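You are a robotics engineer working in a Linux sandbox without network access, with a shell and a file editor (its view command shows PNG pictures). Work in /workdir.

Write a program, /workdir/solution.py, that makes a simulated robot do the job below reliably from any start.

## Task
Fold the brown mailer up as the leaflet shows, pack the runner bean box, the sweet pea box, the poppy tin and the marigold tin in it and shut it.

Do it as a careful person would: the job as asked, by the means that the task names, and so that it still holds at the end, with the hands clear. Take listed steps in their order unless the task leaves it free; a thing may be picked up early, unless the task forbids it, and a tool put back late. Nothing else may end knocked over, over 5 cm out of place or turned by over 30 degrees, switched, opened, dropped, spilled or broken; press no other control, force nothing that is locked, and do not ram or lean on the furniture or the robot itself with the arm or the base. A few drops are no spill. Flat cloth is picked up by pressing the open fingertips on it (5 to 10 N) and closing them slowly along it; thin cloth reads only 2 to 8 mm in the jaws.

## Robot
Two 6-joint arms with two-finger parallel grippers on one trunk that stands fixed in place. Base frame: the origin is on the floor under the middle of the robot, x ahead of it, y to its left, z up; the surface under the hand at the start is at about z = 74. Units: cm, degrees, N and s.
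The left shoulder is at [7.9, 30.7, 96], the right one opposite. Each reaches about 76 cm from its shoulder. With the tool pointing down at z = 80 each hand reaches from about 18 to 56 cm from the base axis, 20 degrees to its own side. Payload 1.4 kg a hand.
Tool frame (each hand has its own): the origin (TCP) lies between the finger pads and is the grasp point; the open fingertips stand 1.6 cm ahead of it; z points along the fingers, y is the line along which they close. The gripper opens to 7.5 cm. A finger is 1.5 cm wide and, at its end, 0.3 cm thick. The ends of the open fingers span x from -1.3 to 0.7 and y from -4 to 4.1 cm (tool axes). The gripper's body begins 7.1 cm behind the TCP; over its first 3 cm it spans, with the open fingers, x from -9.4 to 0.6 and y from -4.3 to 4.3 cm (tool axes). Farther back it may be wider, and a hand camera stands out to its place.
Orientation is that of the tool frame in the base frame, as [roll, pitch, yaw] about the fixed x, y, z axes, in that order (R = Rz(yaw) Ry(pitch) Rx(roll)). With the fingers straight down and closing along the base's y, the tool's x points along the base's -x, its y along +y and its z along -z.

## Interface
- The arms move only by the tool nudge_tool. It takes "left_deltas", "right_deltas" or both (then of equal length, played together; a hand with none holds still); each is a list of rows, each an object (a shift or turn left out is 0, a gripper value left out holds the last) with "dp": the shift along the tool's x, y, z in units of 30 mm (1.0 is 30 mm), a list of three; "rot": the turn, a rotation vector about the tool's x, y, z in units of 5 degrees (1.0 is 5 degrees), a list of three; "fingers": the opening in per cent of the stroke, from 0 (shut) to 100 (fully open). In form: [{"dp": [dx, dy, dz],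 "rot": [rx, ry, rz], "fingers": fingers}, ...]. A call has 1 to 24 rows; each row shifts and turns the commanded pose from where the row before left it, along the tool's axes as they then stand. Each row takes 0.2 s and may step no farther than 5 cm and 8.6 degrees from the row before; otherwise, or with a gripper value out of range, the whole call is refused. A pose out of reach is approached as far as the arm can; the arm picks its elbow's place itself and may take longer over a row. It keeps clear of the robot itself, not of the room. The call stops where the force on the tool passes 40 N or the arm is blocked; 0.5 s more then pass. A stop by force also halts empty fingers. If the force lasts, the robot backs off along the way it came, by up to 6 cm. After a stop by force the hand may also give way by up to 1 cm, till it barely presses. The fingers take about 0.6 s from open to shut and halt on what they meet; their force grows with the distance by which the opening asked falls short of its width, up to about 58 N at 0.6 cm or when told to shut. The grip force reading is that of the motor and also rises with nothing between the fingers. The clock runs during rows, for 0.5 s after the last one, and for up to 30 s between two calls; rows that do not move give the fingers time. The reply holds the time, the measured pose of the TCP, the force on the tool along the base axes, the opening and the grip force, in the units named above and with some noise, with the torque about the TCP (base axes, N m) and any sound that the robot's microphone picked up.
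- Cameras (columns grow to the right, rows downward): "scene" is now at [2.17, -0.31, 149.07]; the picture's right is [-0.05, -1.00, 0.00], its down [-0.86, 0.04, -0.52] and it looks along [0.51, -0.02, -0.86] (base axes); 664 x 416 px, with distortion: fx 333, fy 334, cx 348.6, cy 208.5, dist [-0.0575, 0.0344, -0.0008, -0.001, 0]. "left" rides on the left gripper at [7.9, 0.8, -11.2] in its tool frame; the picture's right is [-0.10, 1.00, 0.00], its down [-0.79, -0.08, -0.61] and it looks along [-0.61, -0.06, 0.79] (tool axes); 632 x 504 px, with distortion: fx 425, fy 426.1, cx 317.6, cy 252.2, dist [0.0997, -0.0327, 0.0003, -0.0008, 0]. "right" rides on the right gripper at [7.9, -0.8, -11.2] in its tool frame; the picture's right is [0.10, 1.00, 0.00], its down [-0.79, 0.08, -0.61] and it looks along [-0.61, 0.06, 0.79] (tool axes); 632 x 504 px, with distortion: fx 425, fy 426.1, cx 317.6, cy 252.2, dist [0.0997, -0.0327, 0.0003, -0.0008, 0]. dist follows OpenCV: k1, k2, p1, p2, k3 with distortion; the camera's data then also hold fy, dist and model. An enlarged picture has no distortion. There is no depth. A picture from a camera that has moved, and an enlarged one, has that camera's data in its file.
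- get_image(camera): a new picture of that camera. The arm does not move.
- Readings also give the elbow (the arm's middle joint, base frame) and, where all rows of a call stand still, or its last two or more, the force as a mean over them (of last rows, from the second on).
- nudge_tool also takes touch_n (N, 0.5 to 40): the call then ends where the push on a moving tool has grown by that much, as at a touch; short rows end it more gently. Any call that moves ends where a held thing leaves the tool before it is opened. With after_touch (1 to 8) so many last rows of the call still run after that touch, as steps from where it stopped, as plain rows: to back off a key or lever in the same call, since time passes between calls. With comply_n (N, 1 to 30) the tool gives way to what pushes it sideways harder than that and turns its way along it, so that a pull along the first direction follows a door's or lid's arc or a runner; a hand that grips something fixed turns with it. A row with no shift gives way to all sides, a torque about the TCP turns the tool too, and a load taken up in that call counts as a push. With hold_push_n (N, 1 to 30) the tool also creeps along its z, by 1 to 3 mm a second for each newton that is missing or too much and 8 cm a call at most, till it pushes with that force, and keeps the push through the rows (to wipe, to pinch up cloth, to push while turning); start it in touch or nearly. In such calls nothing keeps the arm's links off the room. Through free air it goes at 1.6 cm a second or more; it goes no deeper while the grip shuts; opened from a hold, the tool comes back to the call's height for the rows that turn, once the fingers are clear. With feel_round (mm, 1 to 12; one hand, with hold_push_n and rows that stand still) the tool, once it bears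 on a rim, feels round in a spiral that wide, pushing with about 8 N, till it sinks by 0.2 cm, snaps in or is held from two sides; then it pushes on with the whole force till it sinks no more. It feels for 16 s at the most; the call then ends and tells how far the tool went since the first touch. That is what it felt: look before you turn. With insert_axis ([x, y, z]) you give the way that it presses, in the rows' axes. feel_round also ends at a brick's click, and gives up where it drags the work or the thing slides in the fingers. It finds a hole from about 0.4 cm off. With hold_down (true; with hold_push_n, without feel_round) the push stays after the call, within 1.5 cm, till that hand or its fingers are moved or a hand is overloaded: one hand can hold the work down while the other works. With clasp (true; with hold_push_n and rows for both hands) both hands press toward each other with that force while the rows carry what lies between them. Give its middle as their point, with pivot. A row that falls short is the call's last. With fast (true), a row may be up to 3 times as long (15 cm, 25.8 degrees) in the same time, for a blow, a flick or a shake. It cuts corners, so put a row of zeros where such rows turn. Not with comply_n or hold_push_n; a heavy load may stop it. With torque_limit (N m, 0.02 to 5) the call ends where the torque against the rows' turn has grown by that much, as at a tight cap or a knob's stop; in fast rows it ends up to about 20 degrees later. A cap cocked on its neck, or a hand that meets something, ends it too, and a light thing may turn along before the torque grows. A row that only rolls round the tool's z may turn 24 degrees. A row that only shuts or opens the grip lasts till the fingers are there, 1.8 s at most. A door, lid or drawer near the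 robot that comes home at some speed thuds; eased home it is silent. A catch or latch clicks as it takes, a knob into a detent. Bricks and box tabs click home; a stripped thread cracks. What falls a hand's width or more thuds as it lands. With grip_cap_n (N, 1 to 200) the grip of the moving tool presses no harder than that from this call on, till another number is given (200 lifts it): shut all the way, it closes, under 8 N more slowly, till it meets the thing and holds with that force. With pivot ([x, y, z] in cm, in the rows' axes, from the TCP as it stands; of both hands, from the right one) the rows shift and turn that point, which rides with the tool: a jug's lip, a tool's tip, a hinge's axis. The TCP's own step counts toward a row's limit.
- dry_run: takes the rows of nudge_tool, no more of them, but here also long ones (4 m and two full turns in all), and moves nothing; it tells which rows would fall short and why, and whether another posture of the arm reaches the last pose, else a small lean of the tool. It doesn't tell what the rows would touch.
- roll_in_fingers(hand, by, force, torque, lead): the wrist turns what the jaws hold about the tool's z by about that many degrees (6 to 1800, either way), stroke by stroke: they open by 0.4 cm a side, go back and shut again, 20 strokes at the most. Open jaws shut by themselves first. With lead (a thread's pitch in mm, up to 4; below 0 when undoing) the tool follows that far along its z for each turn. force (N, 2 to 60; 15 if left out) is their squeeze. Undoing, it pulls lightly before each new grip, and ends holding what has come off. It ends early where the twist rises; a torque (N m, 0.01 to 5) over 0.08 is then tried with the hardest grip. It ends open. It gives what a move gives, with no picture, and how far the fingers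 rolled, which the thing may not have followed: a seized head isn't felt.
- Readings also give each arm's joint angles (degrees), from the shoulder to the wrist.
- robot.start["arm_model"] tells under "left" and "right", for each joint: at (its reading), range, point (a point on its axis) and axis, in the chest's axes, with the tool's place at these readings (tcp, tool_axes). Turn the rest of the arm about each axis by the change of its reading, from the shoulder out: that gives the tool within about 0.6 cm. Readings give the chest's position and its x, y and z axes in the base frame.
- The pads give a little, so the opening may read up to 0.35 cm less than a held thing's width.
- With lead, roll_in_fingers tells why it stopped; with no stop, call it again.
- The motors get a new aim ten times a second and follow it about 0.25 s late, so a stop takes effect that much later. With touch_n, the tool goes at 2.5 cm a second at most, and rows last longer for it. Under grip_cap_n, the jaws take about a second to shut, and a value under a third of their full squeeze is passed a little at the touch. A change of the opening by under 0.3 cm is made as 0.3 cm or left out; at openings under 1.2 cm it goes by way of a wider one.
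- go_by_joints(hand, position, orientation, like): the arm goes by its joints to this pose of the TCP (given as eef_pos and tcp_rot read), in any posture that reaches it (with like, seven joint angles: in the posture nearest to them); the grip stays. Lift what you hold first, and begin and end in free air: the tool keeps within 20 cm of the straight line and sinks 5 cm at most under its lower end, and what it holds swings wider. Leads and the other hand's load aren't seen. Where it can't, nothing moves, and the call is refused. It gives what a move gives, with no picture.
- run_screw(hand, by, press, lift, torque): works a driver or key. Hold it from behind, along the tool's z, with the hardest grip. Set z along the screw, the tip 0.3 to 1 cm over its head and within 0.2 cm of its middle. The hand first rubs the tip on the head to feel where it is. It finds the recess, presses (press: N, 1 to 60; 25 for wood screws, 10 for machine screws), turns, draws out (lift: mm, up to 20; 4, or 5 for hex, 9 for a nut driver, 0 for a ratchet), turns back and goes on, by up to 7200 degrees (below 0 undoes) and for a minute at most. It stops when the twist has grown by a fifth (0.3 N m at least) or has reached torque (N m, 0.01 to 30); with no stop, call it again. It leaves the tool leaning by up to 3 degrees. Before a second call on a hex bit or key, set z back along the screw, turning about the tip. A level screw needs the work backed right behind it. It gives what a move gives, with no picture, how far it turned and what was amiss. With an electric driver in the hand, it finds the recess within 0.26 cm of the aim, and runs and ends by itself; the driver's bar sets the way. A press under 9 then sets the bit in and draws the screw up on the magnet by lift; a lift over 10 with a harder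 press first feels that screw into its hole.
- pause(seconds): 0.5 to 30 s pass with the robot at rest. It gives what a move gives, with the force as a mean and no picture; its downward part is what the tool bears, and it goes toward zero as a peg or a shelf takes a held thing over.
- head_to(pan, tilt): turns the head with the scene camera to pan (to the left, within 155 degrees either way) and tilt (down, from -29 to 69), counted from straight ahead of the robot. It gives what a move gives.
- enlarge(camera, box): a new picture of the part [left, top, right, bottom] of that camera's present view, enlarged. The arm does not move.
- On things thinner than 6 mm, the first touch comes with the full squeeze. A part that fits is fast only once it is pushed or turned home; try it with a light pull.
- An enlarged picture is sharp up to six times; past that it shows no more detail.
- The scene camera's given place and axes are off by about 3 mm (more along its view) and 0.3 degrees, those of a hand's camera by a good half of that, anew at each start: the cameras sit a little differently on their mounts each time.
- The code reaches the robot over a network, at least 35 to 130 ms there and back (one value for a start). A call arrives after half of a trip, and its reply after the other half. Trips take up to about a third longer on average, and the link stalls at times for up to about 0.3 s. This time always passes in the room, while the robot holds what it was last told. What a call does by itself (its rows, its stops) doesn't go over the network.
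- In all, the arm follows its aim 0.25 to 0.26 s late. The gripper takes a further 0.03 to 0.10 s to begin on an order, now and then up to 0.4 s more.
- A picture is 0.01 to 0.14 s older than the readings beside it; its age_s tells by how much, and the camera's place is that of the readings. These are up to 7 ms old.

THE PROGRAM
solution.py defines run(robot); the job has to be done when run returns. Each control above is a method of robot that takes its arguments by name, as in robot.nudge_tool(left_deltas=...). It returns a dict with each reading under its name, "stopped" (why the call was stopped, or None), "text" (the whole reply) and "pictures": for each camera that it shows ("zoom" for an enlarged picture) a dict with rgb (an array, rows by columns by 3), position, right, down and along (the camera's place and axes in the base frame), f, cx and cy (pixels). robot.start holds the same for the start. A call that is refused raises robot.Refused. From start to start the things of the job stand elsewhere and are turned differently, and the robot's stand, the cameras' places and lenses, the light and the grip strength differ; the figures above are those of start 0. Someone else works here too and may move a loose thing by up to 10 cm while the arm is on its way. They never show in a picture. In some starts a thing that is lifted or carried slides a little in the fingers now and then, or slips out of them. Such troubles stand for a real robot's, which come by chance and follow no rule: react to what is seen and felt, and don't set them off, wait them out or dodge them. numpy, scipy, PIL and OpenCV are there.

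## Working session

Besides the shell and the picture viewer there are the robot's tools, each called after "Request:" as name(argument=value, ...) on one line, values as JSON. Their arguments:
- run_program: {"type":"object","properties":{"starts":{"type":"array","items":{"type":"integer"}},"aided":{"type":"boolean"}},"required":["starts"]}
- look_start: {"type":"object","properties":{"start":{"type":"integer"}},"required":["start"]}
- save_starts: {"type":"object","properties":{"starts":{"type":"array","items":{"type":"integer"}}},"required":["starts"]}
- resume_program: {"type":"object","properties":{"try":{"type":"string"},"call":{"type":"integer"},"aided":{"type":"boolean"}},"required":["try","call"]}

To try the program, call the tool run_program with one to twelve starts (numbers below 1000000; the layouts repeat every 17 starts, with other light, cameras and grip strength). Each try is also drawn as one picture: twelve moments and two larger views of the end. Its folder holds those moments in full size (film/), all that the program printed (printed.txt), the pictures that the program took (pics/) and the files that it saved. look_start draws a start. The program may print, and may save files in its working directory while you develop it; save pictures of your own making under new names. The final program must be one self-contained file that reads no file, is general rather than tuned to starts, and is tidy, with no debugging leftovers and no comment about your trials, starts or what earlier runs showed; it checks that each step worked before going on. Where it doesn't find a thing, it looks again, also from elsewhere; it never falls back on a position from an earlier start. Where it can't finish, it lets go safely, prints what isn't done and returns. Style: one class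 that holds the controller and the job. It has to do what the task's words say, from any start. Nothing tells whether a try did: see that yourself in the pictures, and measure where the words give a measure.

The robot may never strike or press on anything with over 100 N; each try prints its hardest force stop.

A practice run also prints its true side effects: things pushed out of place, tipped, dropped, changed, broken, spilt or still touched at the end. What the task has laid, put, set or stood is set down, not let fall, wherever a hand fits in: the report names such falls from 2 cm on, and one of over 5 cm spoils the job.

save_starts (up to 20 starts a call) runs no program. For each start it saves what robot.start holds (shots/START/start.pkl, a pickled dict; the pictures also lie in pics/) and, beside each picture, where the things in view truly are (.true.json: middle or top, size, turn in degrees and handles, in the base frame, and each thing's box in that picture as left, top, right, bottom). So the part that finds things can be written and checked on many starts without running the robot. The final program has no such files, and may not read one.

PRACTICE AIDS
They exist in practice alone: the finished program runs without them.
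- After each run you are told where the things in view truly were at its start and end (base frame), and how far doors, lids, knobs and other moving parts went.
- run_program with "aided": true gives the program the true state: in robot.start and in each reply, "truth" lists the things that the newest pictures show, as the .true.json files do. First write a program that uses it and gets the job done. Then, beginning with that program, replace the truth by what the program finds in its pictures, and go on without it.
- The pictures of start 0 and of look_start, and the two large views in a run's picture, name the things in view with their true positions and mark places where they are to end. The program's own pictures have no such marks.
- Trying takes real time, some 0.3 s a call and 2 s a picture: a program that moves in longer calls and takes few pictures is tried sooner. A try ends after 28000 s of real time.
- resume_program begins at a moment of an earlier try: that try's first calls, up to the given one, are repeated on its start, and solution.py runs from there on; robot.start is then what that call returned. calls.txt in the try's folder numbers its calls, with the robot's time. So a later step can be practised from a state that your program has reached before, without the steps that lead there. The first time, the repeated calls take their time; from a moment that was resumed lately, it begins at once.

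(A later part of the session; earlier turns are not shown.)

```bash
cd /workdir; wc -l src/*.py; cat src/a_head.py src/b_motion.py
```

```text
   316 src/a_head.py
   326 src/b_motion.py
   293 src/c_vision.py
   243 src/d_packs.py
    84 src/e_slide.py
   309 src/f_fold.py
    50 src/g_pack.py
   127 src/h_lid.py
   104 src/i_job.py
    75 src/z_dev.py
  1927 total
"""Fold a roll-end mailer, pack four seed packs in it and shut it.

Lengths are in cm and angles in degrees. The mailer's own axes are u (along its
length), v (from the front wall to the lid) and w (up from the table).
"""
import re
from collections import namedtuple
from itertools import permutations, product

import cv2
import numpy as np
from scipy.ndimage import map_coordinates
from scipy.optimize import least_squares
from scipy.spatial import KDTree
from scipy.spatial.transform import Rotation

X, Y, Z = np.eye(3)
DOWN = np.diag([-1.0, 1.0, -1.0])
HANDS = ("left", "right")
OTHER = {"left": "right", "right": "left"}
SIDE = {"left": -1, "right": 1}  # sign of u on each hand's side of the mailer
TABLE = 74.0
STAND_FRONT = 15.4  # of the block that carries the arms, 6 to 16 cm over the table
CARD = 0.28

TIP = np.array([-0.25, 0.0, 1.6])  # end of the shut fingers, in tool axes
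JOINTS = [0, 1, 3, 4, 5, 6]
LINK_MASS = np.array([0.6, 1.45, 1.0, 0.45, 0.35, 1.0])
# Errors of an arm: joint zeros, mount, camera seat and sag per N m.
ERROR_MEAN = np.r_[np.zeros(18), 0.05, 0.03, 0.2, 0.35]
ERROR_SPREAD = np.r_[0.7, 0.7, 0.7, 3, 3, 3, [0.8] * 6, [0.17] * 6, 0.02, 0.03, 0.07, 0.15]
WRIST_PLAY = np.array([0, 0, 0, 0.15, 0.1, 0])
WRIST_BEND, ELBOW_BEND = 82, 38  # the most and the least that is asked of them
EASY_POSTURE = np.array([0.0, 40, 90, 30, 90, 0])
GENTLE_GRIP = 9  # N
STIFFNESS = np.array([70, 70, 70, 11, 9, 8])  # of the joints, N m per radian
# Balls (x, y, z from the fingertips, radius) that cover one finger, and the rest of the hand.
FINGER_BALLS = np.array([(0, 0, -0.8, 1.0), (-0.8, 0.3, -2.8, 1.9), (-2, 0.7, -5.5, 2.8), (-6, 0.7, -7.5, 2.6)])
HAND_BALLS = np.array([*product((-1.3, -7), (-2.5, 2.5), (-10,), (3,)), (-4.2, 0, -14, 3.6),
                       (-4.2, 0, -18, 3.6), (4, 0, -14, 1.5), (9, 0, -14, 2.6)])

HALF_BLANK = [
    (0, -10.38), (0.55, -10.53), (0.95, -10.92), (1.1, -11.45), (9.82, -11.45), (9.82, -11.27),
    (12.53, -11.05), (15, -9.66), (15, -6.35), (14.62, -5.96), (15.92, -5.82), (15.92, -5.4),
    (22.16, -5.08), (22.16, 5.08), (15.92, 5.4), (15.92, 5.82), (14.62, 5.96), (15, 6.38),
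    (15, 9.73), (12.53, 11.09), (9.82, 11.27), (9.82, 11.5), (8.98, 11.5), (8.98, 11.7),
    (9.98, 11.92), (10.97, 12.48), (11.97, 13.47), (12.96, 14.85), (13.82, 16.39), (13.82, 20.1),
    (8.98, 21.8), (8.98, 22.49), (8.47, 22.49), (8.47, 25.5), (8.2, 26.5), (7.25, 27.4),
    (6.25, 27.68), (0, 27.68)]
OUTLINE = np.array(HALF_BLANK + [(-u, v) for u, v in HALF_BLANK[-2:0:-1]])
SLOTS = [np.array([(9.2, 1.78), (9.2, 4.16), (9.65, 4.16), (9.65, 1.78)])[::a * b] * (a, b)
         for a in (1, -1) for b in (1, -1)]
# Inside corners of the outline where a fingertip can stand, and the way that each opens.
NOTCHES = [(np.array([side * u, v, 0]), np.array([side * a, b, 0])) for side in (1, -1)
           for u, v, a, b in ((11.4, 11.9, 0.96, 0.28), (15.6, 6.4, 0.7, 0.7),
                              (15.6, -6.4, 0.7, -0.7), (9.1, 22.7, 0.7, 0.7))]
HUB = np.array([0, 5.5, 0])  # the middle of the whole blank
TABLE_HUE = np.array([-0.24, 0.22])  # log(R/G), log(G/B)

# Each panel's parent, a point on its crease, the way that it extends from there, and its
# corners in the flat blank. Of those in the middle only the half at +u is listed.
MIDDLE_PANELS = {
    "floor": (None, None, None, [(10.08, -5.65), (10.08, 5.65)]),
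    "front": ("floor", (0, -5.65), (0, -1), [(9.82, -11.45), (9.82, -5.65)]),
    "back": ("floor", (0, 5.65), (0, 1), [(9.82, 5.65), (9.82, 11.46)]),
    "lid": ("back", (0, 11.46), (0, 1), [(8.98, 11.46), (8.98, 22.46)]),
    "flap": ("lid", (0, 22.46), (0, 1),
             [(8.47, 22.46), (8.47, 25.5), (8.2, 26.5), (7.25, 27.4), (6.25, 27.68)])}
SIDE_PANELS = {
    "front ear": ("front", (9.75, 0), (1, 0), [(9.75, -11.27), (12.53, -11.05), (15, -9.66),
                                              (15, -6.35), (14.62, -5.96), (9.75, -5.96)]),
    "back ear": ("back", (9.75, 0), (1, 0), [(9.75, 5.96), (14.62, 5.96), (15, 6.38),
                                            (15, 9.73), (12.53, 11.09), (9.75, 11.27)]),
    "wing": ("lid", (8.95, 0), (1, 0), [(8.95, 11.7), (9.98, 11.92), (10.97, 12.48), (11.97, 13.47),
                                       (12.96, 14.85), (13.82, 16.39), (13.82, 20.1), (8.95, 21.8)]),
    "outer": ("floor", (10.08, 0), (1, 0), [(10.08, -5.82), (15.9, -5.82), (15.9, 5.82), (10.08, 5.82)]),
    "top": ("outer", (15.9, 0), (1, 0), [(15.9, -5.4), (16.57, -5.37), (16.57, 5.37), (15.9, 5.4)]),
    "inner": ("top", (16.57, 0), (1, 0), [(16.57, -5.37), (22.16, -5.08), (22.16, 5.08), (16.57, 5.37)])}
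Panel = namedtuple("Panel", "parent crease way corners")
PANELS = {name: Panel(parent, crease, way, np.array(half + [(-u, v) for u, v in half[::-1]]))
          for name, (parent, crease, way, half) in MIDDLE_PANELS.items()}
PANELS.update({
    f"{hand} {name}": Panel(parent if parent in MIDDLE_PANELS else f"{hand} {parent}",
                            (side * crease[0], 0), (side, 0), np.array(corners[::side]) * (side, 1))
    for hand, side in SIDE.items() for name, (parent, crease, _, corners) in SIDE_PANELS.items()})

# Where the mailer stands, and how far each panel is folded (for the floor: tipped).
State = namedtuple("State", "origin axes angles")
LOCKED_SIDE = {"outer": 90, "top": 86, "inner": 93, "front ear": 90, "back ear": 90}

# Each seed pack's size and hue, and the side of the mailer that it goes to.
Kind = namedtuple("Kind", "size hue side")
PACKS = {"runner bean box": Kind((8.5, 5.2, 2.0), (-0.54, 0.51), -1),
         "sweet pea box": Kind((7.5, 4.8, 1.8), (0.37, -0.62), 1),
         "poppy tin": Kind((6.2, 4.2, 1.7), (1.05, 0.1), -1),
         "marigold tin": Kind((6.2, 4.2, 1.7), (0.55, 0.8), 1)}
# A pack as it lies: the middle of its underside, its axes, and its size along them.
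Pack = namedtuple("Pack", "foot axes size")
# A hand's hold on a pack: the fingertips' place and axes in the pack's axes, and its width there.
Grasp = namedtuple("Grasp", "hand tip axes width")

# Where the fingertips are to be, how far open, and the force (N) that they are to exert.
Waypoint = namedtuple("Waypoint", "tip axes opening push", defaults=(None, None, np.zeros(3)))


class Unfinished(Exception):
    """A step of the job could not be done."""


class Interrupted(Unfinished):
    """A try at a step went wrong on the way; after a new look it may be made again."""


def vec(*values):
    return np.array(values, float)


def unit(v):
    return np.asarray(v, float) / np.linalg.norm(v)


def sin(degrees):
    return np.sin(np.radians(degrees))


def cos(degrees):
    return np.cos(np.radians(degrees))


def wrap(degrees, period=360):
    return (degrees + period / 2) % period - period / 2


def turn(axis, degrees=1.0):
    """Rotation matrix about a unit axis, or for a rotation vector in degrees."""
    return cv2.Rodrigues(np.radians(np.asarray(axis, float) * degrees))[0]


def turn_of(matrix):
    """Rotation vector, in degrees."""
    return Rotation.from_matrix(matrix).as_rotvec(degrees=True)


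def frame(z, x):
    """Tool axes with the fingers along z and the camera's side toward x."""
    z = unit(z)
    x = unit(x - np.dot(x, z) * z)
    return np.column_stack([x, np.cross(z, x), z])


def locked_side(hand):
    """The angles that are fixed once the walls on this hand's side are locked."""
    return {"front": 89, "back": 89.5, **{f"{hand} {part}": angle for part, angle in LOCKED_SIDE.items()}}


def folded(angles):
    """For each panel, the rotation and shift that take it from the flat blank to its place."""
    tipped = turn(X, -angles.get("floor", 0))  # about the back crease
    poses = {"floor": (tipped, CARD / 2 * Z + 5.65 * (Y - tipped[:, 1]))}
    for name, (parent, crease, way, _) in PANELS.items():
        if parent:
            rotation, shift = poses[parent]
            bent = rotation @ turn((way[1], -way[0], 0), angles.get(name, 0))
            poses[name] = bent, shift + (rotation - bent)[:, :2] @ crease
    return poses


def panel_points(corners, gap=1.5):
    """Points that cover a panel."""
    grid = np.array([*product(*map(np.arange, corners.min(0), corners.max(0), (gap, gap)))])
    return np.vstack([corners, along_edges(corners, gap)[0].reshape(-1, 2), grid[depth_in(corners, grid) > 0.5]])


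def camera_pose(picture):
    return picture["position"], np.column_stack([picture[k] for k in ("right", "down", "along")])


def posed(picture, position, axes):
    return dict(picture, position=position, right=axes[:, 0], down=axes[:, 1], along=axes[:, 2])


def project(picture, points):
    """Pixels of points; those far outside the view come out negative."""
    d = np.asarray(points, float) - picture["position"]
    depth = d @ picture["along"]
    ahead = depth > 0.55 * np.linalg.norm(d, axis=-1)
    depth = np.where(ahead, depth, 1.0)
    x, y = d @ picture["right"] / depth, d @ picture["down"] / depth
    if "dist" in picture:
        k1, k2, p1, p2, k3 = picture["dist"]
        r2 = x * x + y * y
        gain = 1 + r2 * (k1 + r2 * (k2 + r2 * k3))
        x, y = (x * gain + 2 * p1 * x * y + p2 * (r2 + 2 * x * x),
                y * gain + 2 * p2 * x * y + p1 * (r2 + 2 * y * y))
    pixels = np.stack([picture["f"] * x + picture["cx"],
                       picture.get("fy", picture["f"]) * y + picture["cy"]], -1)
    return np.where(ahead[..., None], pixels, -99.0)


def in_view(picture, pixels, border=0):
    height, width = picture["rgb"].shape[:2]
    return np.all((pixels > border) & (pixels < vec(width, height) - 1 - border), axis=-1)


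def sample(image, pixels):
    """Values of an image on a grid of pixels."""
    pixels = pixels.astype(np.float32)
    return cv2.remap(np.asarray(image, np.float32), pixels[..., 0], pixels[..., 1], cv2.INTER_LINEAR)


def depth_in(polygon, points):
    """How far points lie inside a convex counter-clockwise polygon; negative outside."""
    edges = np.roll(polygon, -1, 0) - polygon
    inward = edges[:, ::-1] * (-1, 1) / np.linalg.norm(edges, axis=1)[:, None]
    return np.min(np.asarray(points)[..., :2] @ inward.T - np.sum(polygon * inward, axis=1), axis=-1)


def hand_hull(opening):
    """Outermost points of the fingers, the gripper's body and the camera, from the fingertips."""
    fingers = [(x, side * (opening / 2 + thick), z) for side in (-1, 1)
               for z, thick, back in ((0, 0.3, -0.6), (-2.6, 0.9, -2.8), (-5.6, 2.3, -5.8))
               for x in (back, 0.85)]
    return np.array(fingers + [*product((-9.2, -4, 0.9), (-4.3, 0, 4.3), (-8.7,)),
                               *product((10.6,), (-2, 2), (-12.3, -15.5))])


def hover(point):
    """Where the fingertips wait, a little short of a waypoint."""
    return point.tip - 4 * point.axes[:, 2] + 1.2 * Z


def along_edges(polygon, gap=0.4):
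    """Points along a counter-clockwise polygon, and the outward normals there."""
    points, normals = [], []
    for a, b in zip(polygon, np.roll(polygon, -1, 0)):
        length = np.linalg.norm(b - a)
        count = int(length / gap + 0.2)
        for k in range(count):
            points.append(a + (b - a) * (k + 0.5) / count)
            normals.append(vec(b[1] - a[1], a[0] - b[0]) / length)
    return np.array(points), np.array(normals)


def blank_model():
    """A map of the panels in the flat blank (10 cells a cm), their corners, and points on their edges.

    A corner is (panel, u, v, w). An edge point has its direction too, and 1 if it is a cut edge.
    """
    cells, corners, edges = np.full((600, 600), 255, np.uint8), [], []
    for k, panel in enumerate(PANELS.values()):
        cv2.fillConvexPoly(cells, np.round(10 * panel.corners + 300).astype(np.int32), k)
        corners += [(k, *corner, w) for corner in panel.corners for w in (-CARD / 2, CARD / 2)]
        for point, normal in zip(*along_edges(panel.corners, 0.7)):
            cut = all(depth_in(other.corners, point + 0.08 * normal) < 0 for other in PANELS.values())
            if cut or normal @ (panel.way or (0, 0)) < -0.999:
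                edges.append((k, *point, 0, -normal[1], normal[0], 0, cut))
    return cells, np.array(corners), np.array(edges)


PANEL_MAP, CORNERS, EDGES = blank_model()


def panel_poses(state):
    """Rotations and shifts that take the panels from the flat blank into the room."""
    rotations, shifts = map(np.array, zip(*folded(state.angles).values()))
    return state.axes @ rotations, state.origin + shifts @ state.axes.T


def placed(poses, points):
    """Points of the flat blank, each with its panel's number in front, in the room."""
    panels = points[:, 0].astype(int)
    return np.einsum("nij,nj->ni", poses[0][panels], points[:, 1:4]) + poses[1][panels]


def silhouette(picture, poses):
    pixels = np.round(16 * project(picture, placed(poses, CORNERS))).astype(np.int32)
    shape = np.zeros(picture["rgb"].shape[:2], np.uint8)
    for corners in np.split(pixels, 1 + np.flatnonzero(np.diff(CORNERS[:, 0]))):
        cv2.fillConvexPoly(shape, cv2.convexHull(corners), 1, shift=4)
    return shape


def in_sight(picture, poses, points):
    """Which points no panel hides from the camera."""
    rotations, shifts = poses
    eye = np.einsum("ki,kij->kj", picture["position"] - shifts, rotations)[:, None]
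    local = (points - shifts[:, None]) @ rotations
    part = local[..., 2] / (local[..., 2] - eye[..., 2])
    cells = np.clip(10 * (local + part[..., None] * (eye - local)) + 300.5, 0, 599).astype(int)
    crossed = PANEL_MAP[cells[..., 1], cells[..., 0]] == np.arange(len(eye))[:, None]
    return ~np.any(crossed & (part > 0.004), axis=0)


def likeness(picture, evidence):
    """A function that tells how well a state of the mailer fits a picture's colours and edges."""
    level = cv2.GaussianBlur(np.log(picture["rgb"][..., 0].astype(np.float32) + 12), (0, 0), 0.8)
    dy, dx = np.gradient(level)
    slopes = cv2.GaussianBlur(np.dstack([dy * dy, -2 * dx * dy, dx * dx]), (0, 0), 1.3)
    scale = picture["f"] / 80  # pixels to a cm
    onward = EDGES[:, :4] + np.pad(0.35 * EDGES[:, 4:7], ((0, 0), (1, 0)))
    contrast, weight = np.where(EDGES[:, 7], [[0.06], [1.0]], [[0.025], [0.4]])

    def score(state):
        poses = panel_poses(state)
        shape, points = silhouette(picture, poses), placed(poses, EDGES)
        pixels = project(picture, points)
        x, y = (project(picture, placed(poses, onward)) - pixels).T
        length = np.hypot(x, y) + 1e-6
        energy = np.abs(np.sum(sample(slopes, pixels[None])[0] * np.c_[x * x, x * y, y * y], axis=1))
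        gain = (energy / (energy + (contrast * length) ** 2) - 0.3) * weight * 2 * length / scale
        return (cv2.mean(evidence, shape)[0] * cv2.countNonZero(shape) / scale ** 2
                + np.sum(gain[in_sight(picture, poses, points) & in_view(picture, pixels)]))
< truncated lines 325-381 >
...ne else guess
        for _ in range(40):
            now, now_axes, points, joint_axes = self.forward(hand, angles)
            miss = np.r_[tcp - now, 15 * cv2.Rodrigues(axes @ now_axes.T)[0].ravel()]
            if np.linalg.norm(miss) < 0.01:
                low, high = chain["range"].T
                return angles, min(np.min(angles - low), np.min(high - angles))
            jacobian = np.vstack([np.cross(joint_axes, now - points).T, 15 * joint_axes.T])
            step = np.degrees(np.linalg.solve(jacobian.T @ jacobian + (0.3 + miss @ miss) * np.eye(6),
                                              jacobian.T @ miss))
            angles = angles + step * min(1, 25 / np.abs(step).max())
            angles[2] = max(angles[2], 1)
        return angles, -10 * np.linalg.norm(miss)

    def gravity_torques(self, hand, angles):
        tcp, axes, points, joint_axes = self.forward(hand, angles)
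        centres = np.vstack([points[0], (points[1:4] + points[2:5]) / 2,
                             tcp + axes @ (-4.4, 0, -16.6), tcp + axes @ (-4, 0, -8.5)])
        moments = [LINK_MASS[j:] @ (centres[j:] - points[j]) for j in range(6)]
        return 0.0981 * np.sum(np.cross(moments, -Z) * joint_axes, axis=1)

    def true_pose(self, hand, angles, errors=None, torques=None):
        """Where the TCP truly is at these joint readings."""
        errors = self.errors[hand] if errors is None else errors
        torques = self.gravity_torques(hand, angles) if torques is None else torques
        sag = np.r_[0, errors[18:], 0] * torques + WRIST_PLAY * np.tanh(torques / 0.05)
        tcp, axes, points, _ = self.forward(hand, angles + errors[:6] + sag)
        mount = turn(errors[9:12])
        return points[0] + errors[6:9] + mount @ (tcp - points[0]), mount @ axes

    def true_camera(self, hand, tcp, axes, errors=None):
        errors = self.errors[hand] if errors is None else errors
        position, view = self.camera_seat[hand]
        return tcp + axes @ (position + errors[12:15]), axes @ turn(errors[15:18]) @ view

    def reading(self, hand):
        return (np.array(self.reply[hand + "_eef_pos"]),
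                Rotation.from_euler("xyz", self.reply[hand + "_tcp_rot"], degrees=True).as_matrix())

    def joints(self, hand, pose=None):
        """Joint angles at a pose as it is read (the present one by default)."""
        guess = np.array(self.reply[hand + "_joint angles"])[JOINTS]
        return self.inverse(hand, *(pose or self.reading(hand)), guess)[0]

    def tip(self, hand, pose=None):
        """True place of the fingertips' middle, and the true tool axes."""
        tcp, axes = self.true_pose(hand, self.joints(hand, pose))
        return tcp + axes @ TIP, axes

    def jacobian(self, hand, angles):
        """How the tip moves with the joints, in m per radian."""
        tcp, axes, points, joint_axes = self.forward(hand, angles)
        return np.cross(joint_axes, tcp + axes @ TIP - points).T / 100

    def order_for(self, hand, tip, axes, push, angles):
        """The pose to command so that the tip truly gets there and pushes with that force.

        Where the wrist would bend or the elbow stretch too far, the hand leans as much as it must.
        """
        for _ in range(15):
            read, read_axes, _, joint_axes = self.forward(hand, angles)
            tcp, true_axes = self.true_pose(hand, angles)
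            order = tip - axes @ TIP + read - tcp, read_axes @ true_axes.T @ axes
            before, solved = angles, self.inverse(hand, *order, angles)[0]
            if solved[2] > ELBOW_BEND / 2:
                angles = solved
            lean = (0.6 * (solved[3] - np.clip(solved[3], -WRIST_BEND, WRIST_BEND))
                    + 0.12 * max(ELBOW_BEND - solved[2], 0))
            if abs(lean) > 0.4:
                axes = turn(joint_axes[3], -np.clip(lean, -4, 4)) @ axes
            elif np.abs(angles - before).max() < 1:
                break
        if push.any():
            give = np.degrees(push @ self.jacobian(hand, angles) / STIFFNESS)
            limits = self.chain[hand]["range"] + (1.5, -1.5)
            order = self.forward(hand, np.clip(angles + give, *limits.T))[:2]
        return order, angles

    # ----- Motion -----

    def rows_through(self, ways, step, swing):
        """Cut the hands' waypoints into rows that they play together, slowing down toward the table."""
        rows = {hand: [] for hand in ways}
        last = {hand: self.aim[hand] for hand in ways}
        for k in range(max(len(way) for way in ways.values())):
            legs, count = {}, 1
            for hand, way in ways.items():
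                start, goal = last[hand], Waypoint(*way[min(k, len(way) - 1)])
                last[hand] = goal = goal._replace(
                    tip=start.tip if goal.tip is None else np.array(goal.tip, float),
                    axes=start.axes if goal.axes is None else goal.axes)
                spin = turn_of(start.axes.T @ goal.axes)
                legs[hand] = start, goal, spin
                count = max(count, int(np.linalg.norm(goal.tip - start.tip) / step + 0.999),
                            int(np.linalg.norm(goal.push - start.push) / 3 + 0.999),
                            int(np.linalg.norm(spin) / swing + 0.999))
            part = 0
            while part < 1:
                stride = 1 / count
                for start, goal, _ in legs.values():
                    sink = max(start.tip[2] - goal.tip[2], 1e-6)
                    stride = min(stride, max(0.4 * (start.tip[2] - part * sink - TABLE), 0.6) / sink)
                part = part + stride if part + stride < 0.999 else 1
                for hand, (start, goal, spin) in legs.items():
                    opening = goal.opening
                    if opening is not None and start.opening is not None:
                        opening = start.opening + part * (opening - start.opening)
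                    rows[hand].append(Waypoint(
                        start.tip + part * (goal.tip - start.tip), start.axes @ turn(spin, part),
                        opening, start.push + part * (goal.push - start.push)))
        return rows

    def move(self, ways, step=4.0, swing=8.0, carrying=False, **options):
        """Play waypoints for one hand or both. False if the move was cut short.

        Card that snaps away from the fingers stops a call; unless carrying, the move goes on.
        """
        rows = self.rows_through(ways, step, swing)
        total = len(next(iter(rows.values())))
        for first in range(0, total, 24):
            deltas = {hand + "_deltas": self.deltas(hand, rows[hand][first:first + 24])
                      for hand in rows}
            self.reply = self.robot.nudge_tool(**deltas, **options)
            self.trace(deltas)
            text = self.reply["text"]
            self.clicks += "".join(re.findall("heard:.*", text)).count("click")
            if self.reply["stopped"] or "out of reach" in text:
                aims, self.astray = dict(self.aim), True
                for hand in HANDS:
                    self.command[hand] = self.reading(hand)
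                    self.aim[hand] = Waypoint(*self.tip(hand))
                slipped = re.search(r"row (\d+).*held thing left", text)
                if carrying or not slipped:
                    return False
                done = first + int(slipped[1]) - 1
                rest = {hand: rows[hand][done:] if hand in rows else [aims[hand]] for hand in HANDS}
                return self.move(rest, step, swing, **options)
        return True

    def go(self, ways, **options):
        """A move that has to run to its end."""
        if not self.move(ways, **options):
            raise Interrupted("a move was cut short")

    def deltas(self, hand, rows):
        """The rows as steps from the commanded pose."""
        angles, steps = self.joints(hand, self.command[hand]), []
        for row in rows:
            (last, last_axes), aim = self.command[hand], self.aim[hand]
            shift, spin = np.zeros(3), np.zeros(3)
            if not all(np.allclose(row[k], aim[k]) for k in (0, 1, 3)):
                (order, axes), angles = self.order_for(hand, row.tip, row.axes, row.push, angles)
                shift, spin = last_axes.T @ (order - last), turn_of(last_axes.T @ axes)
                shift *= min(1, 4.9 / max(np.linalg.norm(shift), 1e-9))
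                spin *= min(1, 8.5 / max(np.linalg.norm(spin), 1e-9))
            steps.append({"dp": (shift / 3).tolist(), "rot": (spin / 5).tolist()})
            if row.opening is not None:
                steps[-1]["fingers"] = float(np.clip(row.opening / 7.5 * 100, 0, 100))
            self.command[hand] = last + last_axes @ shift, last_axes @ turn(spin)
            self.aim[hand] = row if row.opening is not None else row._replace(opening=aim.opening)
        return steps

    def lag(self, hand):
        """How far the tip stays from its aim: the push that it gives, as by a spring."""
        return self.tip(hand)[0] - self.aim[hand][0]

    def gap(self, hand):
        return self.reply[hand + "_finger_gap"]

    def arm_balls(self, hand, angles, opening):
        """Centres and radii of balls that cover the hand, the wrist and the forearm."""
        tcp, axes, points, _ = self.forward(hand, angles + self.errors[hand][:6])
        finger = FINGER_BALLS + (0, opening / 2, 0, 0)
        balls = np.vstack([finger, finger * (1, -1, 1, 1), HAND_BALLS])
        centres = tcp + (balls[:, :3] + TIP) @ axes.T
        motor = points[4] + 0.6 * (points[4] - tcp - axes @ (-4.4, 0, -16.6))
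        return (np.vstack([centres, motor, (motor + points[3]) / 2, np.linspace(points[3], points[2], 6)[:3]]),
                np.r_[balls[:, 3], 4, 4.2, 4.2, 4.2, 4.2])

    def card_points(self):
        """Points that cover the mailer as it now stands."""
        return self.origin + np.vstack([panel_points(PANELS[name].corners) @ rotation[:, :2].T + shift
                                        for name, (rotation, shift) in folded(self.angles).items()]) @ self.axes.T

    def obstacles(self, hand):
        """Points on the mailer, on the packs and round the other arm."""
        points = [self.card_points()] + [pack.foot + pack.size * (a, b, 1) @ pack.axes.T
                                         for pack in self.packs.values() for a, b in product((-0.5, 0, 0.5), repeat=2)]
        other = OTHER[hand]
        centres, radii = self.arm_balls(other, self.joints(other), self.gap(other))
        points += [centres + (radii[:, None] + 1) * way for way in (X, -X, Y, -Y, Z, -Z)]
        return KDTree(np.vstack(points))

    def clearance(self, hand, angles, opening, obstacles):
        """How far the arm stays from the things, the table, the stand and what is beside the table."""
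        centres, radii = self.arm_balls(hand, angles, opening)
        x, y, z = centres.T
        distances = (obstacles.query(centres)[0], z - TABLE, 1 - depth_in(self.leaflet, centres),
                     np.hypot(np.maximum(x - STAND_FRONT, 0), np.maximum(np.abs(z - 85) - 5.5, 0)),
                     6 + y - self.top[:, 1].min(), 6 + self.top[:, 1].max() - y)
        return np.min(distances - radii)

    def route(self, hand, first, last, opening):
        """Joint angles on a way between two postures that gives the obstacles a wide berth."""
        def leg(a, b):
            return np.linspace(a, b, int(np.abs((b - a) * (1.5, 1.5, 1.5, 1, 1, 0.7)).max() / 7) + 2)[1:]

        if self.origin is None:
            return leg(first, last)
        obstacles, rng = self.obstacles(hand), np.random.default_rng(0)
        ends = [self.clearance(hand, angles, opening, obstacles) for angles in (first, last)]
        low, high = (self.chain[hand]["range"] + (8, -8)).T
        best, least = None, np.inf
        for spread in np.r_[0, np.linspace(3, 22, 250)]:
            via = first + rng.uniform(0.15, 0.85, 6 if spread else 1) * (last - first)
            via = np.clip(via + spread * rng.normal(size=6), low, high)
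            path = np.vstack([leg(first, via), leg(via, last)])
            cost = 0.01 * len(path)
            for k, angles in enumerate(path[:-1]):
                wanted = min(3.5, ends[0] + 0.5 * k, ends[1] + 0.5 * (len(path) - 2 - k))
                cost += max(wanted - self.clearance(hand, angles, opening, obstacles), 0) ** 2
                if cost > least:
                    break
            if cost < least:
                best, least = path, cost
                if cost < 0.01 * len(path) + 0.1:
                    break
        self.dev_route(hand, spread, best, least, ends)
        return best

    def way_to(self, hand, tip, axes, opening=None):
        """Waypoints that take a free hand to a pose by its joints, never below both its ends."""
        last = self.order_for(hand, tip, axes, np.zeros(3), EASY_POSTURE)[1]
        path = self.route(hand, self.joints(hand, self.command[hand]), last, max(self.gap(hand), opening or 0))
        floor, way = min(self.aim[hand].tip[2], tip[2]), []
        for angles in path[:-1]:
            tcp, turned = self.true_pose(hand, angles)
            way.append(Waypoint(np.maximum(tcp + turned @ TIP, (-np.inf, -np.inf, floor)), turned, opening))
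        return way + [Waypoint(tip, axes, opening)]

    def park(self):
        """Draw the hands up and take them out of the scene camera's view."""
        places = {hand: vec(26, -46 * SIDE[hand], 96) for hand in HANDS}
        for _ in range(3):
            ways = {hand: [(np.r_[aim.tip[:2], TABLE + 7], None)]
                    for hand, aim in self.aim.items() if aim.tip[2] < TABLE + 5}
            if ways:
                self.move(ways)
            ways = {hand: self.way_to(hand, place, DOWN) for hand, place in places.items()
                    if np.linalg.norm(self.aim[hand].tip - place) > 2}
            if not ways or self.move(ways, step=4.8):
                break
            self.let_go()
        for hand in HANDS if self.astray else ():
            self.command[hand] = places[hand] + Z, DOWN
            self.reply = self.robot.go_by_joints(
                hand=hand, position=self.command[hand][0].tolist(), orientation=[180, 0, 180])
            self.aim[hand] = Waypoint(*self.tip(hand, self.command[hand]))
        self.astray = False

    def let_go(self):
        """Open the fingers that hold something, and draw both hands back the way that they point."""
        ways = {}
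        for hand in HANDS:
            (tip, axes), gap = self.tip(hand), self.gap(hand)
            held = gap > 0.1 and self.reply[hand + "_gripper_force"] > 3
            opening = min(gap + 2 * held, 7.5)
            ways[hand] = [(tip, axes, opening)] * 3 + [(tip - 9 * axes[:, 2] + Z, axes)]
        self.move(ways, step=1.5, grip_cap_n=200)

    def at(self, u, v, w=0.0):
        """A point given in the mailer's axes."""
        return self.origin + self.axes @ vec(u, v, w)
```

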